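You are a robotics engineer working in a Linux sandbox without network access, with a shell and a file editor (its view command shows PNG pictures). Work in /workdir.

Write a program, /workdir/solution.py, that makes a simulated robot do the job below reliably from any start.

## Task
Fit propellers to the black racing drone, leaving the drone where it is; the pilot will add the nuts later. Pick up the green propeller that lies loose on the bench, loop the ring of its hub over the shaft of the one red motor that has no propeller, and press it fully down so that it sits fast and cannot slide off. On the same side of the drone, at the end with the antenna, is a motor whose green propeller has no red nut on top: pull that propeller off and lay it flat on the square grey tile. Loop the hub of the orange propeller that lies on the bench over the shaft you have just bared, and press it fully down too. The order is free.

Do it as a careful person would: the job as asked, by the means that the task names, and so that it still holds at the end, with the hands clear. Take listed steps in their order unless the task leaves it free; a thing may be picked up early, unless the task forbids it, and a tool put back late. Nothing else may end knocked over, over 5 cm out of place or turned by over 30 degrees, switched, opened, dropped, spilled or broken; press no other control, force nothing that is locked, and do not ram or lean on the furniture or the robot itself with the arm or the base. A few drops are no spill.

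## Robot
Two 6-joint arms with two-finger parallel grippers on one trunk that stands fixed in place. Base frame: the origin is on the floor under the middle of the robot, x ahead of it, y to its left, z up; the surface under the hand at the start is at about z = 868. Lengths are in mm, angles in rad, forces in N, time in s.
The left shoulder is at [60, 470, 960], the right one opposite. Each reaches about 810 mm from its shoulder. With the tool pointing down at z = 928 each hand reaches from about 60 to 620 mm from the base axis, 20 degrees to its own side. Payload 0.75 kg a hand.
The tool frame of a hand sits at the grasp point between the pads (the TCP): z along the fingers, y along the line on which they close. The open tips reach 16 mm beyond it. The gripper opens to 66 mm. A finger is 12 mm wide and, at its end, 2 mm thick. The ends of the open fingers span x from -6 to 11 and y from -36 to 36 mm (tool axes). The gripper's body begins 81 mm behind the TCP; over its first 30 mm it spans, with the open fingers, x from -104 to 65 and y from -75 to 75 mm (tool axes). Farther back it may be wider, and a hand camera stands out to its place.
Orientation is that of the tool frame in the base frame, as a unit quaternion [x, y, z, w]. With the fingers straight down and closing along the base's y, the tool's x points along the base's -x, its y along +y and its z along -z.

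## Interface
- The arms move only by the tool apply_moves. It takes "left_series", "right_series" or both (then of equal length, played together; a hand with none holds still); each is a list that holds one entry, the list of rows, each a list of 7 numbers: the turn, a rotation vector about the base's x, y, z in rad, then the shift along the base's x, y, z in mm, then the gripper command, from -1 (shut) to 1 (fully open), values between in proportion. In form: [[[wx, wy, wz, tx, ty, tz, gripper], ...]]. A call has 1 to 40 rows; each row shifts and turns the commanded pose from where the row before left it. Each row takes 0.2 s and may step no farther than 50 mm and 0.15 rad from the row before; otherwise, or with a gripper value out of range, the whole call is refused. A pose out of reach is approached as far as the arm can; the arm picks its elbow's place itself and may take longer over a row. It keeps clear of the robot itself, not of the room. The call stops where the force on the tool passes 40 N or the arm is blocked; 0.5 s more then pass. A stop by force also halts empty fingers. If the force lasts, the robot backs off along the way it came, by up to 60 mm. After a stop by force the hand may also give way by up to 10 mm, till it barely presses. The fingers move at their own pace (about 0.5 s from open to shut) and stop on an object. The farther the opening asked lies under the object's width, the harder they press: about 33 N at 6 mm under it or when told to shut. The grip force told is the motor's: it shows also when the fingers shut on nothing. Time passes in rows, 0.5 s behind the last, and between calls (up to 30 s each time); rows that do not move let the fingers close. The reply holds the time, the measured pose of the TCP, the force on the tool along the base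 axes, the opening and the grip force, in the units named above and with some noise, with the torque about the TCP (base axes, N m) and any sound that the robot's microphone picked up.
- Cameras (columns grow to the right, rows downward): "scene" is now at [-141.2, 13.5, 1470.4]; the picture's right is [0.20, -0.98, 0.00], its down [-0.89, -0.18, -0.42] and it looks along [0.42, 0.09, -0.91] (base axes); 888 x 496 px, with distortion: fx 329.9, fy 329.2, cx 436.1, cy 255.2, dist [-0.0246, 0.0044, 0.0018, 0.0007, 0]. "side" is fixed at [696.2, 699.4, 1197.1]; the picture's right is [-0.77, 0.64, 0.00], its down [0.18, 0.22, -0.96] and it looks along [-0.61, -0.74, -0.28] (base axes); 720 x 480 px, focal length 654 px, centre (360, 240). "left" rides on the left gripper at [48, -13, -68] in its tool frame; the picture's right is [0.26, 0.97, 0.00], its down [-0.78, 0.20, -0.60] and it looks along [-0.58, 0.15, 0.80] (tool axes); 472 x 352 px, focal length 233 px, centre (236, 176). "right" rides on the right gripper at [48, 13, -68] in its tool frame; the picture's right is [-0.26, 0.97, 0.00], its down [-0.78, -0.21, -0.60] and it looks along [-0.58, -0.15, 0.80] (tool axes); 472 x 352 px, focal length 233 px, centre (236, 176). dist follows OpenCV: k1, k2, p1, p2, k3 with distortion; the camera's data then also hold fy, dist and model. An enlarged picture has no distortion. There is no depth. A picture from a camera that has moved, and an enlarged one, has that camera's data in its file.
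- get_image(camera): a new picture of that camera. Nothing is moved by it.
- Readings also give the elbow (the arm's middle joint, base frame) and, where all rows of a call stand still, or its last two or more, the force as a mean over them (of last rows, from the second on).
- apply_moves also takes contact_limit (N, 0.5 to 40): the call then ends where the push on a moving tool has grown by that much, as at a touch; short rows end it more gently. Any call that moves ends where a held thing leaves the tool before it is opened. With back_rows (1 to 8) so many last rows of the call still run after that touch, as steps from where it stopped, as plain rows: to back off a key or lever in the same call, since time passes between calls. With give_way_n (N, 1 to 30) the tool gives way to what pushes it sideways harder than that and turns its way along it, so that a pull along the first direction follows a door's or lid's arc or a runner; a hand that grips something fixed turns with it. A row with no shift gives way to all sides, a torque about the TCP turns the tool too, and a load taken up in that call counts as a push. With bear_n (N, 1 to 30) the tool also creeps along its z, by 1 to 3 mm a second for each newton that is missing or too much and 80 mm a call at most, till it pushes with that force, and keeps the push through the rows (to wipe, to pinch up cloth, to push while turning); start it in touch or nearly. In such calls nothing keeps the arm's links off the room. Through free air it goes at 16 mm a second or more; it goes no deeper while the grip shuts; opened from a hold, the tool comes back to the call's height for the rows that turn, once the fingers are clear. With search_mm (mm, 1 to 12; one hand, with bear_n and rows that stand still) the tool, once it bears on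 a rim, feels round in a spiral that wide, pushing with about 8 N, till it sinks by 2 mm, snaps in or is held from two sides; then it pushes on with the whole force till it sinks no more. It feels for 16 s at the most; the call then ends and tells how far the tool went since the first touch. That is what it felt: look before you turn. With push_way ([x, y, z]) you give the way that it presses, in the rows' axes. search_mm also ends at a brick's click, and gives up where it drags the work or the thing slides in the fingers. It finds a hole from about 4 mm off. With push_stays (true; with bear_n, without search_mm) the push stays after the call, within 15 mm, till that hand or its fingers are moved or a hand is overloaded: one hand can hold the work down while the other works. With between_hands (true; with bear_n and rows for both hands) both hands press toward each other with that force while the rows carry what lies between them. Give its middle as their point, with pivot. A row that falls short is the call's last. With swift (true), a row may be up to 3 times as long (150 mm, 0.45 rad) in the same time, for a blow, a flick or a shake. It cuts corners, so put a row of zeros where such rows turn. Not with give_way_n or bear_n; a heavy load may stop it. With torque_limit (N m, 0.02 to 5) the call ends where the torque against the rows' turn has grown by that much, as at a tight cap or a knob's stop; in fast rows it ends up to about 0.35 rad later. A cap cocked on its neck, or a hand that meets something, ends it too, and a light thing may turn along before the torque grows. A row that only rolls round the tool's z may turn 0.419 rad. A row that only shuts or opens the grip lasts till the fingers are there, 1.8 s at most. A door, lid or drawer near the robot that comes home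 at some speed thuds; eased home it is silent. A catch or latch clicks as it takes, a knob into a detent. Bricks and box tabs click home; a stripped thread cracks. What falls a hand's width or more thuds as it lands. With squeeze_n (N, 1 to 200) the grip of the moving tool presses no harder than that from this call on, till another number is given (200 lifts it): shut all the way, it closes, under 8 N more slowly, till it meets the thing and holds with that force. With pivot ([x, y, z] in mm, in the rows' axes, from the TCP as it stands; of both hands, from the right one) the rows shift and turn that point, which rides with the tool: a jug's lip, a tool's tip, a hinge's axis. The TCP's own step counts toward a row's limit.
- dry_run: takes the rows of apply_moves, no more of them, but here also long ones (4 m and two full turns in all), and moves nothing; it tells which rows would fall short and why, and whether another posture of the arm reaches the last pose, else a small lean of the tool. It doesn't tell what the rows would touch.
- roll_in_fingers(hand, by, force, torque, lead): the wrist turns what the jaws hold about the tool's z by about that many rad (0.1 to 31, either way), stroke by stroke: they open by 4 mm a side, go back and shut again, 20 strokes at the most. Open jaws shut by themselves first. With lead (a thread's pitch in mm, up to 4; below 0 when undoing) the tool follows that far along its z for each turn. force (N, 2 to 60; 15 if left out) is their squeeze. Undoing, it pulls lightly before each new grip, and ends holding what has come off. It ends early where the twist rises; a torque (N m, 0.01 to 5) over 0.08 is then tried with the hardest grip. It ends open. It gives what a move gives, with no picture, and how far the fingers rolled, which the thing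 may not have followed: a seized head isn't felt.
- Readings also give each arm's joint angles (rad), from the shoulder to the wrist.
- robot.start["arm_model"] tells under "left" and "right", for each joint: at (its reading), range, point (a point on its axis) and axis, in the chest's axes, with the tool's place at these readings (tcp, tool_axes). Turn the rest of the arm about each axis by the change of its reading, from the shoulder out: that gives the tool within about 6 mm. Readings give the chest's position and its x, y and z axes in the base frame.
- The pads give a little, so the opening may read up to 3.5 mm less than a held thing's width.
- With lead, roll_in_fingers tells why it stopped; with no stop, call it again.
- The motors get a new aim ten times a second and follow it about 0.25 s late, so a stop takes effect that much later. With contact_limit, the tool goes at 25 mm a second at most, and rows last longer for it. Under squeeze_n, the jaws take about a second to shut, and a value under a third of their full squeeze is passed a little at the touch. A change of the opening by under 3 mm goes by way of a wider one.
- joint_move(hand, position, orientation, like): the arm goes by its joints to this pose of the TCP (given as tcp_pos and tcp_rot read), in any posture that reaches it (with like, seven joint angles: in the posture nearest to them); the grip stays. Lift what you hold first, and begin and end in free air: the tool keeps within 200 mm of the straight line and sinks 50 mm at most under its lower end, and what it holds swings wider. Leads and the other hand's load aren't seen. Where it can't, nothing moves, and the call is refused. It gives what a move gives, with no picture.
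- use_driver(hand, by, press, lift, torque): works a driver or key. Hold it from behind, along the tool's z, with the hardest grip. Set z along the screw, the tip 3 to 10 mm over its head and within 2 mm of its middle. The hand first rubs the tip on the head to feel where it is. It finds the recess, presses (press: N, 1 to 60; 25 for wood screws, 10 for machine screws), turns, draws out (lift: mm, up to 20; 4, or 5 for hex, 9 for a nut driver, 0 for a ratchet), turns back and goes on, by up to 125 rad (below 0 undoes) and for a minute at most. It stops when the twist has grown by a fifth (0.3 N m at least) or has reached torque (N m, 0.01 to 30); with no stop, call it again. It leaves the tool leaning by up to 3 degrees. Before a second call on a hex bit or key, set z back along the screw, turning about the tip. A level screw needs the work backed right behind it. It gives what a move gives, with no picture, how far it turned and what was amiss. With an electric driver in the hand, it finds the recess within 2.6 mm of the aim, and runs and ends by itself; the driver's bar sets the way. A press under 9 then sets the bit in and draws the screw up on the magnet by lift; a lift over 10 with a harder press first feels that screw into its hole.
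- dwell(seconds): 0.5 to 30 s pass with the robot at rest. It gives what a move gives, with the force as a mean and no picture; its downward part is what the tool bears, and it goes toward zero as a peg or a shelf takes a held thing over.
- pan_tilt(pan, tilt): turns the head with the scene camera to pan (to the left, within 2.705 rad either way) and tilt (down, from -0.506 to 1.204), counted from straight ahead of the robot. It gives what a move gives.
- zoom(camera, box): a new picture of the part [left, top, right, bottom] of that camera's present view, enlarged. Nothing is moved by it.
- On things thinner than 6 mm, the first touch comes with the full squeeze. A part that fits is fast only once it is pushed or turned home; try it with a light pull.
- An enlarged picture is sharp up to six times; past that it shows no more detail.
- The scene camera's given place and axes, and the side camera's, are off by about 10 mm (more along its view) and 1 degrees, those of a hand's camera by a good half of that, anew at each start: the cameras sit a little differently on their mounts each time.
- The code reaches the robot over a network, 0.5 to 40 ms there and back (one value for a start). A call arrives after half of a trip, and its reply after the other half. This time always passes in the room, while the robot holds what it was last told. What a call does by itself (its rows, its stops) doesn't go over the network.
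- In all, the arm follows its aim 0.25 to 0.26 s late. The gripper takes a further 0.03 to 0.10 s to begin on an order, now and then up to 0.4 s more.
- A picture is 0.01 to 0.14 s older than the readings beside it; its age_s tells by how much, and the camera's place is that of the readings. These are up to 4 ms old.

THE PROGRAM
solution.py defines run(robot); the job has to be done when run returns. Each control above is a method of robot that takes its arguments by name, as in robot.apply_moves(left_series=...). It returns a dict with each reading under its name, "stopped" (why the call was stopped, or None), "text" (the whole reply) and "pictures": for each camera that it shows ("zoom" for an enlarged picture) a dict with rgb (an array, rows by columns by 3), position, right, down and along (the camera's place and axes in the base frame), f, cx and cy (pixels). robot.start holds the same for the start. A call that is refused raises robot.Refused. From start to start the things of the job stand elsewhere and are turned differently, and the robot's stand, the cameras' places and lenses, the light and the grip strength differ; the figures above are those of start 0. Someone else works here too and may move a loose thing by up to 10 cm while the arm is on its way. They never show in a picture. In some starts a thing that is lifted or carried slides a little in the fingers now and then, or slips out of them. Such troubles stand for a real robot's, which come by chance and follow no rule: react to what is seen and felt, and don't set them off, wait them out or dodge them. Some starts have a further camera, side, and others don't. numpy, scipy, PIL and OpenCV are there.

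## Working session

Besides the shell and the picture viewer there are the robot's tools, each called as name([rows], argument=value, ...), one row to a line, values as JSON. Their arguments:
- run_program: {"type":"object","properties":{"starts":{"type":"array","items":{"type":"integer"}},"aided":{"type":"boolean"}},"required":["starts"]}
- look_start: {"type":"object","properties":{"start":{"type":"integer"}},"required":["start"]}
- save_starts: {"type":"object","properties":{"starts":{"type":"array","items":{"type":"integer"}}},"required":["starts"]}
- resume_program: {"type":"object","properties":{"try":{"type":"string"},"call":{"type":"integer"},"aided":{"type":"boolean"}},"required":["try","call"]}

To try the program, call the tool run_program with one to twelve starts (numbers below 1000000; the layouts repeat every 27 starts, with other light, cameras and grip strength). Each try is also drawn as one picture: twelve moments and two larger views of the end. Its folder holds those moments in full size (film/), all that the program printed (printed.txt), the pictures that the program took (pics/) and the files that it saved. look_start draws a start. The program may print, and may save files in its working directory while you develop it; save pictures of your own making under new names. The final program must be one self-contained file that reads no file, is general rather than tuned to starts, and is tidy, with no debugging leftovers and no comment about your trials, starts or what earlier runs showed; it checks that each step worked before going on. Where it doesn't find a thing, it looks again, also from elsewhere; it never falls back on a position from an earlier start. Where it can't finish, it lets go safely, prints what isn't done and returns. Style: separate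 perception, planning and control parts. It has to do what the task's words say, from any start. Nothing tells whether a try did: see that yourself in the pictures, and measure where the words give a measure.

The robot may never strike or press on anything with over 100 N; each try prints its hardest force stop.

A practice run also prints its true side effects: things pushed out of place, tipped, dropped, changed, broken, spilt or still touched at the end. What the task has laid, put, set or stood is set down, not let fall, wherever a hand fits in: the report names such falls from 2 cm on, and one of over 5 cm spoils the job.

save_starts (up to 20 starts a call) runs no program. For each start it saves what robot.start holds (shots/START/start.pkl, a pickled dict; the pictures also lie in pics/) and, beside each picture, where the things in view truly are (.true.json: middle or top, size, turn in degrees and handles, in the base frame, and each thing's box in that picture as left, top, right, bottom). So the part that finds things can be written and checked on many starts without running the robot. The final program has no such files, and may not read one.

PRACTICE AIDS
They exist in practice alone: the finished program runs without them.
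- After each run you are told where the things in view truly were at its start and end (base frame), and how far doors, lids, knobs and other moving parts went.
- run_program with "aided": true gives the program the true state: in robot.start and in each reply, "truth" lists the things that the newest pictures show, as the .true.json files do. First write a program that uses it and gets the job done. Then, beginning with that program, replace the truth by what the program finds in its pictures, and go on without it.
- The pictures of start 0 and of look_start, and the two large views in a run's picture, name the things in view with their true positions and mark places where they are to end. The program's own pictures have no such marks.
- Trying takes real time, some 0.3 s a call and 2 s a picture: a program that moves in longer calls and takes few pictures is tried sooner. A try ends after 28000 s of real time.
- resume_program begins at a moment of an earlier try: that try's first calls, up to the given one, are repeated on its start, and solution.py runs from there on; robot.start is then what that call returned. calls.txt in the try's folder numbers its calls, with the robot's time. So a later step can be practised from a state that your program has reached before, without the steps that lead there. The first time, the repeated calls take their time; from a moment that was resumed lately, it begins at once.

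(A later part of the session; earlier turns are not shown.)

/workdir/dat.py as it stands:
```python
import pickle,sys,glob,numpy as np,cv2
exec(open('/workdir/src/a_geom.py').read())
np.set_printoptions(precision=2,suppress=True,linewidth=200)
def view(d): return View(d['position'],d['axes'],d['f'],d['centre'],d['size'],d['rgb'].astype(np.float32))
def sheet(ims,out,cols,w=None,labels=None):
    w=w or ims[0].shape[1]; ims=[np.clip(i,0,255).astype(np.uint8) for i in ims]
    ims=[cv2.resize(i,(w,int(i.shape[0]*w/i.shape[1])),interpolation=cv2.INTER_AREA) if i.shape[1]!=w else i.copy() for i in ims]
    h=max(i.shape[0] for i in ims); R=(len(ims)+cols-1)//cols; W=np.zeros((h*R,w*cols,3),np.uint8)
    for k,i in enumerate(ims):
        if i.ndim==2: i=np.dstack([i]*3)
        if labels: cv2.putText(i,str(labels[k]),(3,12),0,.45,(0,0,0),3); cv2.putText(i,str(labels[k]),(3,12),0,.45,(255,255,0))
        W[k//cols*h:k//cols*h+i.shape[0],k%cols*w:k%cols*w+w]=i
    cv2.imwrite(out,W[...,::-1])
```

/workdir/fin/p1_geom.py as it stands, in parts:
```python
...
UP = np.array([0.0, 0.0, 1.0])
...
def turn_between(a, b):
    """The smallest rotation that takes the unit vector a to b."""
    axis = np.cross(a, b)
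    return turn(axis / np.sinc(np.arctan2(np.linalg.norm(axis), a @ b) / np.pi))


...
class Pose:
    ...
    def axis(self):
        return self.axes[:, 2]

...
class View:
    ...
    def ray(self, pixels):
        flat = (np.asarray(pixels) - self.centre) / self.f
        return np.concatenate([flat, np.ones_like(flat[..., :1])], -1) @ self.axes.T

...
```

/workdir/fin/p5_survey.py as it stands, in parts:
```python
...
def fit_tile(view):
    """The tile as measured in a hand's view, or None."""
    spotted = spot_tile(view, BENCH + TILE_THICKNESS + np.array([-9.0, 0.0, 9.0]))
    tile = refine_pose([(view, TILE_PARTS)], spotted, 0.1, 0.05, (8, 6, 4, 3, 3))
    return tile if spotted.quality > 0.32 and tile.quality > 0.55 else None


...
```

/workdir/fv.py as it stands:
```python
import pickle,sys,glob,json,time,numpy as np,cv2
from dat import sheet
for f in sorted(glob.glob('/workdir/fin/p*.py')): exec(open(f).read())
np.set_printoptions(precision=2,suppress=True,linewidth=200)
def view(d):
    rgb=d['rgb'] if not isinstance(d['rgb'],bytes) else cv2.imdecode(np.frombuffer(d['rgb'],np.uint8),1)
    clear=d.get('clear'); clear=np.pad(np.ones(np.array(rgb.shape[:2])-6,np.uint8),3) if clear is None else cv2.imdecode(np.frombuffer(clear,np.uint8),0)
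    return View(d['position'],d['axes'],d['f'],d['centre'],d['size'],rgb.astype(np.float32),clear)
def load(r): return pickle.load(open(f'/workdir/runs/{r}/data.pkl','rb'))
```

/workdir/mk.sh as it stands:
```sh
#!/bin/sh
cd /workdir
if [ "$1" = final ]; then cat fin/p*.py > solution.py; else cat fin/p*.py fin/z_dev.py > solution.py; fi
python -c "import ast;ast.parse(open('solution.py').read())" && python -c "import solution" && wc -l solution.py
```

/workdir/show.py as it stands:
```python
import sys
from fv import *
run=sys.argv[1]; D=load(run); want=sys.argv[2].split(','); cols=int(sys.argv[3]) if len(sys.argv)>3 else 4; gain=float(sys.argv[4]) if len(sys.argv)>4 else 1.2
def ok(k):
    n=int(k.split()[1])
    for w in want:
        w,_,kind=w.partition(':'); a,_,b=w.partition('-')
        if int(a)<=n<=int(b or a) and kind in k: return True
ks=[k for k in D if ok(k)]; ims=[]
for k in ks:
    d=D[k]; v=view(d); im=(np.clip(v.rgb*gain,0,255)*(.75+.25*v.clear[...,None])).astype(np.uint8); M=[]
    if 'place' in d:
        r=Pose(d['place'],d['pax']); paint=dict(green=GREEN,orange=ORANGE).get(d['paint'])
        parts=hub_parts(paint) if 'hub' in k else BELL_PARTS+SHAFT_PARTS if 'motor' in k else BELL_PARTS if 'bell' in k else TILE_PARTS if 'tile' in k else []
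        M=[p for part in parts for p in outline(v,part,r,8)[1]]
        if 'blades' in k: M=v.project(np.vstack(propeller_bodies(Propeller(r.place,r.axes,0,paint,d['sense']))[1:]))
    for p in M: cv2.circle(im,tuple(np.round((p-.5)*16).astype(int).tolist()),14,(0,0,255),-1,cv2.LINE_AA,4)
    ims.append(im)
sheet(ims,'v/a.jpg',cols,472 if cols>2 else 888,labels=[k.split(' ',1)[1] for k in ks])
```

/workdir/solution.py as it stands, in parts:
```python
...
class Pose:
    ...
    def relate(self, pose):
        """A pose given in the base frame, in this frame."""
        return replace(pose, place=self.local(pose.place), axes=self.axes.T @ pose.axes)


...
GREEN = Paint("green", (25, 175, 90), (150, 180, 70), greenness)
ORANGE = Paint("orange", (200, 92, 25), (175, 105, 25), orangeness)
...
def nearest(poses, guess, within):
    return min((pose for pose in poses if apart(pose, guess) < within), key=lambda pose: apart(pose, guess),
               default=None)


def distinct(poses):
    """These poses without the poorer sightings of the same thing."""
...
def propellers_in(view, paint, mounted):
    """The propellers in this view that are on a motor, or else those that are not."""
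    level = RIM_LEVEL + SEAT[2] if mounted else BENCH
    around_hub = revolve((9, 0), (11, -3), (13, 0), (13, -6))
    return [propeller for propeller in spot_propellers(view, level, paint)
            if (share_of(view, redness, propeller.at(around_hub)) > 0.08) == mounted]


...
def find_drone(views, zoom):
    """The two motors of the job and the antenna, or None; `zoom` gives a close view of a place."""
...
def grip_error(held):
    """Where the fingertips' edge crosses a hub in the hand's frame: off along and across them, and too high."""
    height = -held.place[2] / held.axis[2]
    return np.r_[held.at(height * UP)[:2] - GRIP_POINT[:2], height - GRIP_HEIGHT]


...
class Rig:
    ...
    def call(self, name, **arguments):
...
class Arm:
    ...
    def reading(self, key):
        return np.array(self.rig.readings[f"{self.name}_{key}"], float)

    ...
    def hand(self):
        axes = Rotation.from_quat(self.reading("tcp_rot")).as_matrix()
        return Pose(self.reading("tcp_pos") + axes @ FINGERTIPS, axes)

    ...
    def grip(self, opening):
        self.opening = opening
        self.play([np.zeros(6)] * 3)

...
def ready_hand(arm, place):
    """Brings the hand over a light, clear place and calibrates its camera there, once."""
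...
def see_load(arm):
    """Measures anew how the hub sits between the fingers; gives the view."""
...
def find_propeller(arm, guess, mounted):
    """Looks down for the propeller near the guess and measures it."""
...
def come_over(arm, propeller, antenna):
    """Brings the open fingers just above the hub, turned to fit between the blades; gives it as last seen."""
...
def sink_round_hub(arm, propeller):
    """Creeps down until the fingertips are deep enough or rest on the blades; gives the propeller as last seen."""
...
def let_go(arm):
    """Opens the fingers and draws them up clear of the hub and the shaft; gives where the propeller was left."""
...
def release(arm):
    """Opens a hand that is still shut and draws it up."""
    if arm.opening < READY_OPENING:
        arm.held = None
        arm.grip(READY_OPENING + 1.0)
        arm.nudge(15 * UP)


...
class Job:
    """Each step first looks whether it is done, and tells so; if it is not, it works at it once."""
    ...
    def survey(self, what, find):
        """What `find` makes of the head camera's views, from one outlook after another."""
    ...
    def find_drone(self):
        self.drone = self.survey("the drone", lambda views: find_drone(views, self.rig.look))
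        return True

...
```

```bash
cd /workdir && awk '{n=substr($1,2)+0} n>=190 && n<=262' runs/025_start4/log.txt | grep -v -e creep -e 'bare \[' | cut -c1-130
```

```text
#190   hub [292.59 -32.61 897.59] tilt [-4.7 -1.5] q 0.71
#190   SUNK [ 0.45 -1.03  0.57]
#191   grip 9.0 11.9 16.9
#192   hub [292.32 -33.15 897.32] tilt [-5.1 -2.4] q 0.64
#192   load err [0.58 0.03 0.91] tilt [31.5  0.5] w 11.9 16.9
#192 PULL_OFF t=282
#193 heard: pop
#193     nudge [-0.3 -0.1  3.5] got [-0.1  0.7  1.7] F [-3.7 14.7 -3.8]
#194     nudge [-0.4 -0.9  3.4] got [-0.7 -0.   1.6] F [-2.4  9.6 -4.4]
#195     nudge [ 0.2 -1.   3.5] got [ 0.2 -0.7  4. ] F [ 0.1  8.4 -5.8]
#196     nudge [-0.3 -0.5  3.5] got [-2.  -0.2  2.6] F [-1.2  7.7 -7.9]
#197     nudge [ 1.5 -0.5  3.6] got [-0.2 -0.3  1.8] F [-1.1  3.2 -9.2]
#198     nudge [ 1.5 -0.2  3.6] got [ 0.7 -0.5  3. ] F [-1.5  4.9 -9.8]
#199     nudge [0.6 0.1 3.6] got [2.1 0.  3.7] F [-1.6  1.7 -9.6]
#200     nudge [-1.8 -0.   3.4] got [-1.6  0.2  3.4] F [ 1.6 -2.7 -8.3]
#200 LIFT t=296
#201     nudge [ 0.  0. 10.] got [-1.1 -0.   7.8] F [ 0.1  2.6 -8.7]
#202   hub [289.52 -33.98 926.65] tilt [-4. -4.] q 0.75
#202   load err [0.63 0.05 1.19] tilt [31.2 -0.2] w 11.9 17.4
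#203   travel left [289. -34. 980.] miss [ 0.1 -3.  -1.2] rot 0.1
#203 FIND_TILE_BELOW t=300
#204   travel left [226. 367. 995.] miss [ 0.6 -3.5 30.4] rot 2.8
#205   hub [ 227.18  363.37 1020.7 ] tilt [-3.8  1.3] q 0.71
#205   load err [ 0.48 -0.07  1.34] tilt [29.  -0.9] w 11.9 16.4
#206   blades -72.2 sense 1 q 0.76
#206   tile spot [316.44 378.98 884.  ] tilt [0. 0.] q 0.34
#206   tile [316.39 379.2  884.08] tilt [-2.2 -0.1] q 0.85
#206 SET_DOWN t=303
#207   travel left [ 317.  379. 1025.] miss [-4.3  3.4 -4.1] rot 0.3
#208   travel left [317. 379. 919.] miss [ 4.5 -1.1  7.1] rot 0.7
#209   hub [320.82 378.07 921.16] tilt [0.1 0.4] q 0.74
#209   load err [ 0.45 -0.06  1.39] tilt [29.6 -0.8] w 11.9 16.7
#210     nudge [ -4.4   1.1 -23.1] got [ -3.3   1.  -23.7] F [0.7 1.  8.2]
#211     nudge [-0.  -0.  -2.5] got [ 0.   0.5 -3.1] F [ 0.7 -2.5  8.8]
#212     nudge [-0.  -0.  -2.5] got [ 0.5  0.2 -2.7] F [-0.8 -1.8  9.3]
#213     nudge [-0.  -0.  -2.5] got [ 0.7  0.9 -2.8] F [ 0.3 -2.4  9.5]
#214     nudge [-0.  -0.  -2.5] got [ 1.3  0.5 -3.4] F [ 0.  -0.7  8.5]
#215     nudge [-0.  -0.  -2.5] got [ 0.6  0.2 -3.3] F [-0.9 -2.   7.9]
#216     nudge [-0.  -0.  -2.5] got [ 0.5  0.6 -2.9] F [-0.9 -2.5  9.3]
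#217     nudge [-0.  -0.  -2.5] got [ 0.6  0.5 -2.6] F [-0.7 -1.2  9. ]
#218     nudge [-0.  -0.  -2.5] got [ 1.7 -0.7 -0.8] F [-5.3 -1.9 13. ]
#219     nudge [-0.  -0.  -2.5] got [ 1.6 -0.7 -0.6] F [-7.1  0.4 15.9]
#219 LET_GO t=328
#220   grip 18.0 17.8 0.6
#221     nudge [-0.9 -0.1  5.7] got [-5.6  2.3  4.6] F [  2.2   1.4 -11.9]
#222     nudge [ 4.5 -2.2 16.1] got [ 5.8 -3.2 17.8] F [  0.6  -1.  -11.3]
#223   travel left [ 327.  380. 1043.] miss [ 4.  -1.2 -1.5] rot 0.3
#224   travel left [ 330.  300. 1120.] miss [-0.5  0.8  5.3] rot 1.2
#226   tile spot [372.43 -54.73 875.  ] tilt [0. 0.] q 0.43
#226   tile spot [ 617.82 -222.    875.  ] tilt [0. 0.] q 0.40
#228   props ['green', True] {} (179,95 0.71) (445,109 0.59)
#228   props ['green', True] {} 
#228   props ['green', False] {} (326,401 0.75)
#228   props ['green', False] {} 
#228 FIND_PROPELLER t=337
#229   travel left [281. 395. 983.] miss [ 0.3 -3.6  3.8] rot 0.5
#230   props ['green', False] {} (336,393 0.73)
#231   hub [333.46 392.64 879.2 ] tilt [-1.5 -3.8] q 0.83
#232   blades 49.5 sense 1 q 0.78
#232 GRASP t=344
#232   roll 12
#233   travel left [333. 390. 924.] miss [1.1 0.5 4.1] rot 0.9
#234   hub [326.8  388.76 874.8 ] tilt [-1.2 -2.6] q 0.87
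#235   blades 168.5 sense 1 q 0.72
#235   roll 12
#236   travel left [327. 387. 901.] miss [0.3 0.7 0.5] rot 0.4
#237   hub [325.27 385.21 875.04] tilt [-2.3 -1.9] q 0.76
#238     nudge [-2.  -3.6 -8.2] got [-0.8 -3.1 -9.4] F [ 0.4 -0.5  7.9]
#239   hub [325.27 383.84 875.67] tilt [-2.8 -2.2] q 0.79
#240     nudge [-1.  -1.7 -6.7] got [-1.7 -2.  -7.2] F [ 1.6 -0.2  7.4]
#240 SINK_ROUND_HUB t=351
#241   hub [325.08 382.74 875.93] tilt [-4.1 -2.2] q 0.74
#247   hub [325.21 382.63 875.8 ] tilt [-4.  -2.4] q 0.76
#252   hub [325.16 382.6  875.72] tilt [-3.8 -2.3] q 0.76
#253     nudge [ 0.2 -0.3 -2.3] got [ 2.6 -1.5 -0.9] F [ 0.  -0.1 10.9]
#254   hub [325.57 382.05 875.79] tilt [-3.5 -2.8] q 0.77
#254   SUNK [-2.38 -0.32  0.09]
#255     nudge [-1.2 -1.  19.9] got [-2.5 -0.3 17.6] F [  1.7   1.2 -12.2]
#255   roll 14
#256   travel left [323. 380. 921.] miss [ 1.5 -1.7  1.7] rot 0.5
#257   hub [328.6  386.8  875.23] tilt [-3.5 -2.4] q 0.88
#258   blades 168.4 sense 1 q 0.73
#258   roll 13
#259   travel left [328. 386. 902.] miss [ 2.9 -2.7 11.4] rot 1.6
#260   hub [326.83 385.43 875.28] tilt [-2.9 -1.5] q 0.82
#261     nudge [ -4.    1.9 -19.3] got [ -2.3   3.  -20.5] F [2.1 0.1 6.9]
#262     nudge [-1.7 -1.1  1.2] got [-4.5  1.2 -2.7] F [  0.7   2.9 -10.4]
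```

```bash
cd /workdir && for r in 012_start0 013_start4 014_start4 015_start4; do echo == $r; grep -E "shut|sq|rel" runs/$r/printed.txt | cut -c1-170 | head -14; done; grep -n -B6 -A8 "squeeze_n=sq" runs/015_start4/solution.py | cut -c1-200 | head -40
```

```text
== 012_start0
#24 shut right tip [ 303.5  -176.7   886.59] F [-0.9 -0.3 15.7] w 14.3 grip 4.8
#25 shut hub [ 304.24 -178.53  879.29] tilt [0.02 0.49] q 0.67 in tool [ 1.25 -1.56  7.3 ] [-0.75  0.31]
#28 sq10 right tip [ 304.12 -177.11  895.54] F [0.2 2.2 1.2] w 0.0 grip 10.2
#29 sq10 hub [ 304.56 -179.6   879.33] tilt [0.22 0.33] q 0.75 in tool [ 1.64 -1.68 16.24] [0.67 0.19]
#30 sq16 right tip [ 304.12 -177.11  895.54] F [0.1 1.3 0.6] w 0.0 grip 10.4
#31 sq16 hub [ 304.51 -179.59  879.36] tilt [0.26 0.3 ] q 0.75 in tool [ 1.65 -1.63 16.21] [0.68 0.14]
#32 sq24 right tip [ 304.22 -177.11  895.54] F [0.3 2.  1.6] w 0.0 grip 10.0
#33 sq24 hub [ 304.57 -179.58  879.39] tilt [0.19 0.27] q 0.75 in tool [ 1.66 -1.59 16.18] [0.74 0.19]
#34 sq40 right tip [ 304.22 -177.11  895.54] F [0.  1.3 0.2] w 0.0 grip 9.6
#35 sq40 hub [ 304.53 -179.66  879.37] tilt [0.28 0.29] q 0.75 in tool [ 1.75 -1.59 16.2 ] [0.67 0.13]
#51 shut right tip [303.62 -22.82 915.58] F [ 5.  12.3 14.3] w 12.6 grip 13.1
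#52 rshut hub [305.99 -25.09 910.1 ] tilt [-0.3  -0.13] q 0.51 in tool [ 3.23 -0.79  5.45] [-0.87 -0.66]
== 013_start4
#23 shut right tip [ 294.52 -172.97  877.66] F [0.8 1.  8.6] w 10.5 grip 9.8
#24 shut hub [ 290.98 -179.47  876.19] tilt [ 0.87 -0.8 ] q 0.69 in tool [ 7.44 -0.13  1.27] [-1.29 -0.74]
#47 shut right tip [ 294.61 -181.78  879.15] F [-2.9 -2.7  6.6] w 9.1 grip 3.8
#48 shut hub [ 288.55 -189.    875.99] tilt [ 0.88 -0.83] q 0.72 in tool [9.58 0.04 2.66] [-2.91  0.04]
#72 shut right tip [ 293.33 -182.05  880.02] F [ 0.  -1.4  6.1] w 11.2 grip 4.8
#73 shut hub [ 286.73 -185.62  876.07] tilt [ 1.47 -1.18] q 0.70 in tool [7.57 0.32 3.8 ] [-1.87 -0.34]
#95 shut right tip [ 277.57 -182.63  880.42] F [ 2.4  0.5 11.8] w 13.3 grip 4.7
#96 shut hub [ 276.1  -182.6   876.25] tilt [-0.72 -2.06] q 0.81 in tool [0.   0.29 4.42] [19.55 -0.62]
#120 shut right tip [ 274.6  -188.17  880.89] F [-0.7  0.3 11.3] w 13.6 grip 5.7
#121 shut hub [ 275.78 -189.19  876.25] tilt [-2.06 -1.  ] q 0.64 in tool [ 2.47 -1.27  4.03] [-21.08   0.11]
== 014_start4
#19 shut right tip [ 306.92 -136.02  876.34] F [-1.   3.8  8. ] w 1.4 grip 10.0
#20 shut hub [ 289.9  -183.94  859.09] tilt [ 0.53 -1.65] q 0.02 in tool [50.43 -9.24 15.99] [-0.11 -0.44]
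#42 shut right tip [ 296.51 -154.48  876.5 ] F [-0.9 -2.6  6. ] w 0.0 grip 29.9
#43 shut hub [ 261.76 -179.22  869.23] tilt [-2.38 -0.01] q 0.13 in tool [42.79 -2.45  5.96] [0.32 2.21]
#65 shut right tip [ 286.99 -165.48  876.49] F [8.4 7.8 8.4] w 0.0 grip 8.2
#66 shut hub [ 262.81 -193.39  874.85] tilt [-0.11 -0.46] q 0.14 in tool [36.88 -2.61  0.32] [-1.55  1.18]
#88 shut right tip [ 276.67 -173.18  877.9 ] F [-1.5  1.8 11.2] w 12.6 grip 14.1
#89 shut hub [ 257.71 -205.55  877.25] tilt [4.72 6.47] q 0.69 in tool [37.4  -2.93 -0.38] [-10.87 -16.91]
#110 shut right tip [ 265.85 -194.27  876.55] F [-2.2 -0.7  0.9] w 2.1 grip 8.5
#111 shut hub [ 256.05 -205.27  883.08] tilt [-3.14  0.18] q 0.19 in tool [14.63 -0.85 -6.71] [1.57 4.3 ]
#133 shut right tip [ 273.64 -191.33  878.63] F [-2.3 -5.9 -1.8] w 0.0 grip 9.8
#134 shut hub [ 255.31 -211.38  873.55] tilt [ 3.54 -0.08] q 0.71 in tool [27.26 -0.58  4.53] [ -5.11 -26.11]
== 015_start4
#46 shut right tip [ 290.15 -179.44  882.73] F [3.8 3.8 7.6] w 11.2 grip 18.0
#47 shut hub [ 287.77 -183.48  876.17] tilt [ 1.01 -0.29] q 0.75 in tool [5.81 0.21 6.26] [-2.89 -0.31] drift [ 0.61  0.61 -0.05]
#71 shut right tip [ 289.97 -180.72  881.18] F [ 4.4  6.4 11.4] w 12.2 grip 2.8
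#72 shut hub [ 289.2  -185.72  875.9 ] tilt [ 0.59 -0.32] q 0.71 in tool [5.99 0.24 4.94] [-1.91 -0.35] drift [ 0.67  0.63 -0.13]
#96 shut right tip [ 289.57 -183.9   881.06] F [-0.6 -1.   7.4] w 12.2 grip 4.2
#97 shut hub [ 288.48 -189.15  876.03] tilt [ 0.57 -0.34] q 0.71 in tool [6.37 0.25 4.79] [-2.9  -0.63] drift [0.77 0.57 0.1 ]
#121 shut right tip [ 285.03 -191.12  879.43] F [ 0.6  0.2 10.2] w 10.8 grip 2.5
#122 shut hub [ 282.75 -197.49  875.88] tilt [-0.24 -1.22] q 0.66 in tool [ 7.86 -0.16  3.12] [-2.12 -0.29] drift [0.87 0.62 0.02]
#146 shut right tip [ 285.71 -193.49  881.81] F [3.7 3.2 9.5] w 13.3 grip 2.2
#147 shut hub [ 280.41 -197.49  876.41] tilt [ 3.2  -0.05] q 0.74 in tool [ 7.14 -0.5   5.31] [-3.73 -0.69] drift [0.21 0.39 0.07]
459-        A=turn_between(UP,h.axis)@tool_axes(yaw); loc=np.array([e,0,0.])
460-        R.travel(h.at([0,0,40])-A@loc,A,pace=10); R.travel(h.at([0,0,22])-A@loc,A,pace=10); h=R.hub('near',h,GREEN); SHOTS.pop(); R.grip(w)
461-        R.settle(h.at([0,0,11]),loc,tries=3); h=R.hub('nearer',h,GREEN); SHOTS.pop()
462-        R.settle(h.at([0,0,8.5]),loc,tries=3); h=R.hub('nearest',h,GREEN); SHOTS.pop()
463-        R.nudge(h.at([0,0,z])-R.tips.at(loc)); R.say('down'); h=R.hub(name+' down',h,GREEN)
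464-        if sq:
465:            R.grip(0,squeeze_n=sq); R.say('shut'); h=R.hub('shut',h,GREEN,tilt=.2); rel=R.rel(h)
466-            R.nudge(8*UP); R.play([[0]*6]*20); R.say('up'); g=R.hub('up',R.abs(rel),GREEN,8,tilt=.2)
467-            R.nudge(-7*UP); R.grip(17.5)
468-        R.nudge(15*UP); R.travel(h.at([0,0,55]))
```

```bash
cd /workdir && cat > exp1.py <<'EOF'

def _exp(robot):
    job = Job(robot); job.find_drone()
    def sq(arm, opening, n):
        arm.opening = opening
        arm.rig.call("apply_moves", squeeze_n=n, **{f"{arm.name}_series": [[[0]*6+[2*opening/66-1]]*5]})
    for paint, motor in ((ORANGE, job.drone.rear), (GREEN, job.drone.front)):
        guess, _ = job.survey("p", lambda views: (nearest(distinct(f for v in views for f in propellers_in(v, paint, False)), motor, np.inf), 0))
        arm = job.rig.arms[1]; ready_hand(arm, guess.place)
        p = find_propeller(arm, guess, False)
        for mode in 'ABCABC':
            try:
                p = sink_round_hub(arm, come_over(arm, p, job.drone.antenna))
                e0 = grip_error(arm.hand.relate(p))
                if mode == 'B': arm.grip(13.9)
                if mode == 'C': sq(arm, 9, 4); w4 = arm.width; sq(arm, 9, 200)
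                else: arm.grip(9)
                arm.held = arm.hand.relate(p); see_load(arm)
                print(paint.name[0], mode, e0.round(1), grip_error(arm.held).round(1), arm.width, arm.reading('finger_force'))
                p = let_go(arm)
            except Trouble as t:
                print(mode, t); release(arm); p = find_propeller(arm, p, False)
_run = _exp
EOF
./mk.sh && cat exp1.py >> solution.py
```

```text
1522 solution.py
```

run_program(starts=[0,1,3])

```text
start 0: the program ran to its end; ended at 817 s after 520 calls; force stops 0; side effects: none; picture: runs/026_start0/film.png
truly, at the start (base frame, mm): front left motor middle [183.0, 89.0, 889.0], turned to -0.0 degrees (shut 0.0, open 360.0); rear left propeller middle [310.0, -25.0, 901.0], turned -90.0 degrees; fireproof tile middle [299.0, 375.0, 871.0], turned -90.0 degrees; rear left motor middle [298.0, -30.0, 889.0], turned to -0.0 degrees (shut 0.0, open 360.0); drone antenna middle [404.0, 41.0, 940.0], turned -135.0 degrees; racing drone middle [321.0, 99.0, 887.0], turned -135.0 degrees; drone battery socket middle [396.0, 11.0, 889.0], turned to -0.0 degrees (shut 0.0, open 25.0); front right propeller nut middle [357.0, 244.0, 905.0], turned -85.0 degrees; front right propeller middle [350.0, 255.0, 899.0], turned -85.0 degrees; rear right propeller nut middle [448.0, 112.0, 908.0], turned -90.0 degrees; front right motor middle [345.0, 239.0, 890.0], turned to -0.0 degrees (shut 0.0, open 360.0); rear right propeller middle [447.0, 98.0, 901.0], turned -90.0 degrees; front left propeller middle [305.0, -172.0, 873.0], turned -30.0 degrees; rear right motor middle [448.0, 112.0, 889.0], turned to -0.0 degrees (shut 0.0, open 360.0); anticlockwise spare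 propeller middle [339.0, -285.0, 873.0], turned -90.0 degrees; plywood strip middle [452.0, -133.0, 877.0], turned -117.0 degrees
truly, at the end (base frame, mm): front left motor middle [183.0, 89.0, 889.0], turned to -0.0 degrees (shut 0.0, open 360.0); rear left propeller middle [310.0, -25.0, 901.0], turned -90.0 degrees; fireproof tile middle [299.0, 375.0, 871.0], turned -90.0 degrees; rear left motor middle [298.0, -30.0, 889.0], turned to -0.0 degrees (shut 0.0, open 360.0); front left propeller middle [308.0, -168.0, 873.0], turned -17.0 degrees; anticlockwise spare propeller middle [348.0, -285.0, 873.0], turned -105.0 degrees; plywood strip middle [452.0, -133.0, 877.0], turned -117.0 degrees; drone battery socket middle [396.0, 11.0, 889.0], turned to -0.0 degrees (shut 0.0, open 25.0); tape measure middle [504.0, -196.0, 881.0], turned -114.0 degrees; front right propeller nut middle [357.0, 244.0, 905.0], turned -85.0 degrees; front right propeller middle [350.0, 255.0, 899.0], turned -85.0 degrees; drone antenna middle [404.0, 41.0, 940.0], turned -135.0 degrees; front right motor middle [345.0, 239.0, 890.0], turned to -0.0 degrees (shut 0.0, open 360.0); masking tape roll middle [555.0, -128.0, 884.0], turned -90.0 degrees; racing drone middle [321.0, 99.0, 887.0], turned -135.0 degrees; pencil middle [420.0, 460.0, 872.0], turned -30.0 degrees
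truly, parts that move: front left motor turns from 0 (shut) to 360 (open) degrees: -0 at the start, -0 to -0 on the way, -0 at the end; rear left motor turns from 0 (shut) to 360 (open) degrees: -0 at the start, -0 to -0 on the way, -0 at the end; drone battery socket turns from 0 (shut) to 25 (open) degrees: -0 at the start, -0 to -0 on the way, -0 at the end; front right motor turns from 0 (shut) to 360 (open) degrees: -0 at the start, -0 to -0 on the way, -0 at the end; rear right motor turns from 0 (shut) to 360 (open) degrees: -0 at the start, -0 to -0 on the way, -0 at the end; tape measure hook slides from 0 (shut) to 50 (open) mm: -0 at the start, -0 to -0 on the way, -0 at the end
o A [-0.6 -0.6  0.7] [ 0.4 -0.2  1.2] 11.8 16.2
o B [-1.4  1.   0.8] [-0.7 -0.   1. ] 12.3 17.2
o C [-1.4  0.1  0.4] [ 0.3 -0.   0.9] 12.3 17.3
o A [0.2 0.2 0.9] [ 1.1 -0.   1.3] 12.0 17.9
o B [-1.2  0.9  0.6] [-0.1 -0.1  1. ] 12.3 16.7
o C [-0.9  0.7  0.7] [ 0.1 -0.   1.1] 12.3 16.9
g A [-0.2  0.3  0.6] [ 0.5 -0.   1.1] 12.3 19.0
g B [-0.2  0.1  1. ] [ 0.9 -0.   0.9] 12.3 18.1
g C [ 0.1 -0.1  0.9] [ 1.2 -0.1  1. ] 12.3 17.6
g A [-1.4 -1.1  0.9] [-0.8  0.   0.9] 12.3 18.4
g B [-0.2  0.1  0.7] [ 0.6 -0.   0.9] 12.3 17.8
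g C [ 0.  -0.   0.8] [ 0.9 -0.   0.9] 12.3 17.7
END t=817 calls 520 cpu 34

start 1: the program ran to its end; ended at 864 s after 549 calls; force stops 0; side effects: none; picture: runs/026_start1/film.png
truly, at the start (base frame, mm): front left motor middle [233.0, 139.0, 889.0], turned to -0.0 degrees (shut 0.0, open 360.0); rear left propeller middle [360.0, 25.0, 901.0], turned -90.0 degrees; fireproof tile middle [349.0, 425.0, 871.0], turned -90.0 degrees; rear left motor middle [348.0, 20.0, 889.0], turned to -0.0 degrees (shut 0.0, open 360.0); racing drone middle [371.0, 149.0, 887.0], turned -135.0 degrees; drone antenna middle [454.0, 91.0, 940.0], turned -135.0 degrees; front right propeller nut middle [407.0, 294.0, 905.0], turned -85.0 degrees; front left propeller middle [355.0, -122.0, 873.0], turned -30.0 degrees; front right propeller middle [400.0, 305.0, 899.0], turned -85.0 degrees; front right motor middle [395.0, 289.0, 890.0], turned to -0.0 degrees (shut 0.0, open 360.0); rear right propeller nut middle [498.0, 162.0, 908.0], turned -90.0 degrees; rear right propeller middle [497.0, 148.0, 901.0], turned -90.0 degrees; drone battery socket middle [446.0, 61.0, 889.0], turned to -0.0 degrees (shut 0.0, open 25.0); rear right motor middle [498.0, 162.0, 889.0], turned to -0.0 degrees (shut 0.0, open 360.0); anticlockwise spare propeller middle [389.0, -235.0, 873.0], turned -90.0 degrees; plywood strip middle [502.0, -83.0, 877.0], turned -117.0 degrees
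truly, at the end (base frame, mm): front left motor middle [233.0, 139.0, 889.0], turned to -0.0 degrees (shut 0.0, open 360.0); rear left propeller middle [360.0, 25.0, 901.0], turned -90.0 degrees; fireproof tile middle [349.0, 425.0, 871.0], turned -90.0 degrees; rear left motor middle [348.0, 20.0, 889.0], turned to -0.0 degrees (shut 0.0, open 360.0); front left propeller middle [359.0, -118.0, 873.0], turned -11.0 degrees; anticlockwise spare propeller middle [398.0, -235.0, 873.0], turned -133.0 degrees; plywood strip middle [502.0, -83.0, 877.0], turned -117.0 degrees; tape measure middle [554.0, -146.0, 881.0], turned -114.0 degrees; drone battery socket middle [446.0, 61.0, 889.0], turned to -0.0 degrees (shut 0.0, open 25.0); front right propeller nut middle [407.0, 294.0, 905.0], turned -85.0 degrees; front right propeller middle [400.0, 305.0, 899.0], turned -85.0 degrees; drone antenna middle [454.0, 91.0, 940.0], turned -135.0 degrees; front right motor middle [395.0, 289.0, 890.0], turned to -0.0 degrees (shut 0.0, open 360.0); masking tape roll middle [605.0, -78.0, 884.0], turned -90.0 degrees; racing drone middle [371.0, 149.0, 887.0], turned -135.0 degrees; rear right propeller nut middle [498.0, 162.0, 908.0], turned -90.0 degrees
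truly, parts that move: front left motor turns from 0 (shut) to 360 (open) degrees: -0 at the start, -0 to -0 on the way, -0 at the end; rear left motor turns from 0 (shut) to 360 (open) degrees: -0 at the start, -0 to -0 on the way, -0 at the end; front right motor turns from 0 (shut) to 360 (open) degrees: -0 at the start, -0 to -0 on the way, -0 at the end; drone battery socket turns from 0 (shut) to 25 (open) degrees: -0 at the start, -0 to -0 on the way, -0 at the end; rear right motor turns from 0 (shut) to 360 (open) degrees: -0 at the start, -0 to -0 on the way, -0 at the end; tape measure hook slides from 0 (shut) to 50 (open) mm: -0 at the start, -0 to -0 on the way, -0 at the end
o A [0.  0.3 0.5] [1.3 0.1 1.1] 12.3 15.6
o B [-2.   0.5  1.1] [0.8 0.  2.8] 10.9 10.4
o C [ 0.1 -0.2  0.3] [1.3 0.2 0.8] 12.3 14.8
o A [-0.1  0.   0.3] [0.3 0.2 0.3] 12.3 15.5
o B [-0.4  0.   0.3] [1.6 0.2 1.2] 12.3 17.5
o C [-0.1 -0.2  0.5] [1.7 0.2 1.2] 12.3 14.8
g A [-0.1  0.1  0.5] [0.7 0.1 0.6] 12.3 14.6
g B [ 0.1 -0.   0.6] [0.4 0.2 0.9] 12.3 15.6
g C [-0.3  0.1  0.6] [0.8 0.1 0.7] 12.3 14.7
g A [ 0.2 -0.2  0.7] [0.7 0.1 0.6] 12.3 15.5
g B [-0.  -0.2  0.7] [0.5 0.1 1.1] 12.3 13.5
g C [-0.2 -0.1  0.4] [0.4 0.1 0.8] 12.3 14.3
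END t=864 calls 549 cpu 35

start 3: the program ran to its end; ended at 830 s after 523 calls; force stops 0; side effects: none; picture: runs/026_start3/film.png
truly, at the start (base frame, mm): front left motor middle [233.0, 89.0, 889.0], turned to -0.0 degrees (shut 0.0, open 360.0); rear left propeller middle [360.0, -25.0, 901.0], turned -90.0 degrees; fireproof tile middle [349.0, 375.0, 871.0], turned -90.0 degrees; rear left motor middle [348.0, -30.0, 889.0], turned to -0.0 degrees (shut 0.0, open 360.0); front left propeller middle [355.0, -172.0, 873.0], turned -30.0 degrees; racing drone middle [371.0, 99.0, 887.0], turned -135.0 degrees; drone antenna middle [454.0, 41.0, 940.0], turned -135.0 degrees; anticlockwise spare propeller middle [389.0, -285.0, 873.0], turned -90.0 degrees; front right propeller nut middle [407.0, 244.0, 905.0], turned -85.0 degrees; front right propeller middle [400.0, 255.0, 899.0], turned -85.0 degrees; front right motor middle [395.0, 239.0, 890.0], turned to -0.0 degrees (shut 0.0, open 360.0); drone battery socket middle [446.0, 11.0, 889.0], turned to -0.0 degrees (shut 0.0, open 25.0); plywood strip middle [502.0, -133.0, 877.0], turned -117.0 degrees; rear right propeller nut middle [498.0, 112.0, 908.0], turned -90.0 degrees; rear right propeller middle [497.0, 98.0, 901.0], turned -90.0 degrees; rear right motor middle [498.0, 112.0, 889.0], turned to -0.0 degrees (shut 0.0, open 360.0)
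truly, at the end (base frame, mm): front left motor middle [233.0, 89.0, 889.0], turned to -0.0 degrees (shut 0.0, open 360.0); rear left propeller middle [360.0, -25.0, 901.0], turned -90.0 degrees; fireproof tile middle [349.0, 375.0, 871.0], turned -90.0 degrees; rear left motor middle [348.0, -30.0, 889.0], turned to -0.0 degrees (shut 0.0, open 360.0); front left propeller middle [354.0, -165.0, 873.0], turned -6.0 degrees; anticlockwise spare propeller middle [395.0, -284.0, 873.0], turned -119.0 degrees; plywood strip middle [502.0, -133.0, 877.0], turned -117.0 degrees; tape measure middle [554.0, -196.0, 881.0], turned -114.0 degrees; drone battery socket middle [446.0, 11.0, 889.0], turned to -0.0 degrees (shut 0.0, open 25.0); drone antenna middle [454.0, 41.0, 940.0], turned -135.0 degrees; front right propeller nut middle [407.0, 244.0, 905.0], turned -85.0 degrees; front right propeller middle [400.0, 255.0, 899.0], turned -85.0 degrees; front right motor middle [395.0, 239.0, 890.0], turned to -0.0 degrees (shut 0.0, open 360.0); masking tape roll middle [605.0, -128.0, 884.0], turned -90.0 degrees; racing drone middle [371.0, 99.0, 887.0], turned -135.0 degrees; rear right propeller nut middle [498.0, 112.0, 908.0], turned -90.0 degrees
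truly, parts that move: front left motor turns from 0 (shut) to 360 (open) degrees: -0 at the start, -0 to -0 on the way, -0 at the end; rear left motor turns from 0 (shut) to 360 (open) degrees: -0 at the start, -0 to -0 on the way, -0 at the end; front right motor turns from 0 (shut) to 360 (open) degrees: -0 at the start, -0 to -0 on the way, -0 at the end; drone battery socket turns from 0 (shut) to 25 (open) degrees: -0 at the start, -0 to -0 on the way, -0 at the end; rear right motor turns from 0 (shut) to 360 (open) degrees: -0 at the start, -0 to -0 on the way, -0 at the end; tape measure hook slides from 0 (shut) to 50 (open) mm: -0 at the start, -0 to -0 on the way, -0 at the end
o A [-0.5  0.9  0.3] [0.6 0.  0.9] 12.2 10.4
o B [-0.1 -0.1  0.5] [1.4 0.1 0.8] 12.5 11.8
o C [-0.  -0.   0.9] [1.  0.1 1.3] 12.2 11.1
o A [-0.2  0.   0.4] [1.2 0.  1. ] 12.2 10.8
o B [-0.  -0.2  0.9] [ 1.9 -0.1  2. ] 12.0 8.9
o C [ 0.1 -0.1  0.4] [ 0.6 -0.   0.2] 12.5 13.0
g A [-0.1 -0.1  0.5] [0.5 0.  0.8] 12.2 12.5
g B [-0.  -0.1  0.5] [0.5 0.  0.8] 12.2 11.3
g C [-0.2  0.1  0.6] [0.2 0.  1.3] 12.0 11.1
g A [ 0.1 -0.1  0.6] [0.5 0.1 0.7] 12.5 12.0
g B [1.1 0.5 0.9] [1.1 0.  0.9] 12.5 11.6
g C [ 0.2 -0.3  0.8] [0.  0.1 0.4] 12.2 11.0
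END t=830 calls 523 cpu 34
```

```bash
cd /workdir && cat > t11.py <<'EOF'
from fv import *
import re
T={0:(299,375),1:(349,425),2:(399,375),3:(349,375),4:(299,375),5:(349,425)}
for s in range(6):
    D=load(f'025_start{s}')
    for k,d in D.items():
        if k.split()[2]=='tile':
            v=view(d); t=fit_tile(v)
            if t is None: print(s,k,None); continue
            # fingertips: about 97 mm along the view
            tip=v.position+v.ray(np.array([236,125.]))*97
            c=tip+turn_between(t.axis,UP)@(t.place-tip)
            print(s,k,'raw',(t.place-[*T[s],875]).round(),'tilt',np.degrees(t.axis[:2]).round(1),'corr',(c-[*T[s],875]).round(),'h %.0f'%(tip[2]-875),'q %.2f'%t.quality)
EOF
python t11.py; grep -h "tile spot" runs/025_start[0-4]/log.txt | awk '$NF>0.5' | head -30
```

```text
0 100 292 tile raw [ 5. -3. 11.] tilt [-2.1 -0.8] corr [-1. -5.  9.] h 149 q 0.75
1 76 215 tile raw [-3. -0. -5.] tilt [-0.6  1.7] corr [-4.  4. -5.] h 147 q 0.81
2 80 231 tile raw [-3. -7. -9.] tilt [-0.5  0.8] corr [-5. -5. -9.] h 153 q 0.71
3 95 257 tile raw [-6. -8. -3.] tilt [-3.3 -2.2] corr [-15. -14.  -7.] h 150 q 0.73
4 75 206 tile raw [17.  4.  9.] tilt [-2.2 -0.1] corr [12.  4.  6.] h 137 q 0.85
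4 106 301 tile None
4 109 304 tile None
4 112 307 tile raw [ -19. -139.  -10.] tilt [1.5 2.9] corr [ -16. -133.  -15.] h 110 q 0.55
4 135 374 tile raw [16.  3.  8.] tilt [-2.9  0.2] corr [10.  4.  4.] h 118 q 0.93
4 159 446 tile raw [17.  8.  9.] tilt [-2.6 -0. ] corr [12.  8.  5.] h 117 q 0.93
4 292 839 tile None
4 295 842 tile None
4 298 845 tile None
4 301 848 tile raw [13. 14. -5.] tilt [-0.4 -0. ] corr [13. 14. -6.] h 104 q 0.68
4 323 907 tile raw [18.  8.  8.] tilt [-3.1 -0.1] corr [12.  7.  4.] h 114 q 0.97
4 362 1017 tile raw [18.  8.  7.] tilt [-2.1  0.3] corr [14.  8.  4.] h 113 q 0.93
4 415 1157 tile raw [18.  7.  8.] tilt [-2.5 -0.3] corr [14.  7.  4.] h 115 q 0.97
5 124 300 tile raw [ 2. -4.  1.] tilt [-1.1  0.7] corr [-1. -2. -1.] h 137 q 0.76
#242   tile spot [312.89 388.48 875.  ] tilt [0. 0.] q 0.87
#147   tile spot [365.21 421.26 875.  ] tilt [0. 0.] q 0.87
#167   tile spot [391.44 372.15 875.  ] tilt [0. 0.] q 0.94
#198   tile spot [340.63 380.6  875.  ] tilt [0. 0.] q 0.93
#151   tile spot [295.88 384.48 875.  ] tilt [0. 0.] q 0.91
#322   tile spot [295.88 384.48 875.  ] tilt [0. 0.] q 0.90
```

```bash
cd /workdir && python show.py 025_start4 "206:tile,301:tile,304:tile,307:tile,374:tile,839:tile,842:tile,845:tile,848:tile" 3 1.2; awk '{n=substr($1,2)+0} n>=296 && n<=335' runs/025_start4/log.txt | grep -v -e creep -e 'bare \[' | cut -c1-130
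```

```text
#296     nudge [ 0.  0. 10.] got [-1.4  0.5  9.4] F [  0.9  -1.  -10.8]
#297   hub [323.37 381.6  885.49] tilt [-1.9 -5. ] q 0.73
#297   load err [-0.55 -0.21  0.08] tilt [31.6  2.2] w 12.2 16.4
#298   travel left [324. 381. 980.] miss [ 1.4 -1.5  0. ] rot 0.3
#298 FIND_TILE_BELOW t=446
#299   travel left [226. 367. 995.] miss [ 3.3 -3.2  7.4] rot 1.0
#300   hub [228.57 363.97 998.29] tilt [ 1.3 -1.8] q 0.82
#300   load err [-0.56 -0.16  0.15] tilt [32.2  2.1] w 12.2 16.4
#301   blades -66.1 sense 1 q 0.77
#301   tile spot [322.51 321.41 866.  ] tilt [0. 0.] q 0.33
#301   tile None
#302   travel left [223. 332. 995.] miss [-2.8  4.5 -1.1] rot 0.4
#303   hub [218.75 336.53 989.89] tilt [ 1.8 -1.8] q 0.77
#303   load err [-0.57 -0.18  0.05] tilt [32.   2.1] w 12.2 17.0
#304   blades -65.7 sense 1 q 0.76
#304   tile spot [313.46 372.13 866.  ] tilt [0. 0.] q 0.30
#304   tile None
#305   travel left [186. 380. 995.] miss [ 3.4 -4.4  3.4] rot 0.3
#306   hub [188.18 376.36 994.44] tilt [ 1.3 -2.8] q 0.71
#306   load err [-0.55 -0.21  0.  ] tilt [31.3  2.9] w 12.2 17.2
#307   blades -65.7 sense 1 q 0.70
#307   tile spot [279.  231.1 866. ] tilt [0. 0.] q 0.42
#307   tile [279.87 235.67 865.07] tilt [1.5 2.9] q 0.55
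#307 SET_DOWN t=454
#308   travel left [281. 235. 998.] miss [-3.8  6.4 -5.1] rot 0.8
#309   travel left [281. 235. 899.] miss [ 4.1 -5.   7.2] rot 0.9
#310   hub [283.82 230.6  902.14] tilt [1.1 1.1] q 0.84
#310   load err [-0.63 -0.18  0.11] tilt [32.5  1.9] w 12.2 16.5
#311     nudge [ -3.9   5.1 -23.1] got [ -3.4   5.5 -24. ] F [ 0.9 -1.   7.7]
#312     nudge [-0.  -0.  -2.5] got [-0.2 -0.7 -2.8] F [-1.  -2.3  8. ]
#313     nudge [-0.  -0.  -2.5] got [ 1.1  0.2 -4.1] F [-0.7 -1.4  6.9]
#314     nudge [-0.  -0.  -2.5] got [ 1.3 -0.9 -1.8] F [-3.   0.6 10.5]
#315     nudge [-0.  -0.  -2.5] got [ 1.1 -1.1 -0. ] F [-6.2  1.  13.3]
#315 LET_GO t=471
#316   grip 18.0 17.8 0.0
#317     nudge [-0.2  1.2  6.1] got [-1.2  4.1  4.6] F [ -0.7   1.4 -11.3]
#318     nudge [ 1.1 -2.5 16.4] got [ 0.9 -2.1 17.7] F [  2.4   1.  -12.6]
#319   travel left [ 284.  234. 1043.] miss [ 2.7 -4.1 -1.5] rot 0.2
#320   travel left [ 330.  300. 1120.] miss [-0.7 -1.8  4.7] rot 1.3
#322   tile spot [295.88 384.48 875.  ] tilt [0. 0.] q 0.90
#322   tile spot [ 617.82 -222.    875.  ] tilt [0. 0.] q 0.39
#324   props ['green', True] {} (179,93 0.70) (445,117 0.61)
#324   props ['green', True] {} 
#324   props ['green', False] {} (286,247 0.74)
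#324   props ['green', False] {} 
#324 FIND_PROPELLER t=479
#325   travel left [244. 264. 983.] miss [2.3 1.6 4.9] rot 0.6
#326   props ['green', False] {} (298,242 0.78)
#327   hub [298.75 241.04 872.4 ] tilt [-3.1 -2.9] q 0.87
#328   blades 33.5 sense 1 q 0.79
#328 GRASP t=486
#328   roll 24
#329   travel left [297. 239. 918.] miss [-3.   0.8  3.4] rot 0.9
#330   hub [291.71 236.92 869.52] tilt [-3.8 -2.4] q 0.89
#331   blades 152.4 sense 1 q 0.77
#331   roll 25
#332   travel left [291. 236. 896.] miss [ 2.9 -1.4  2.2] rot 0.6
#333   hub [289.61 234.73 869.95] tilt [-3.9 -1.8] q 0.85
#334     nudge [-4.5 -0.2 -9.7] got [ -3.5  -1.  -10.1] F [ 1.6 -1.7  8.2]
#335   hub [288.67 233.38 870.  ] tilt [-4.8 -1.2] q 0.82
```

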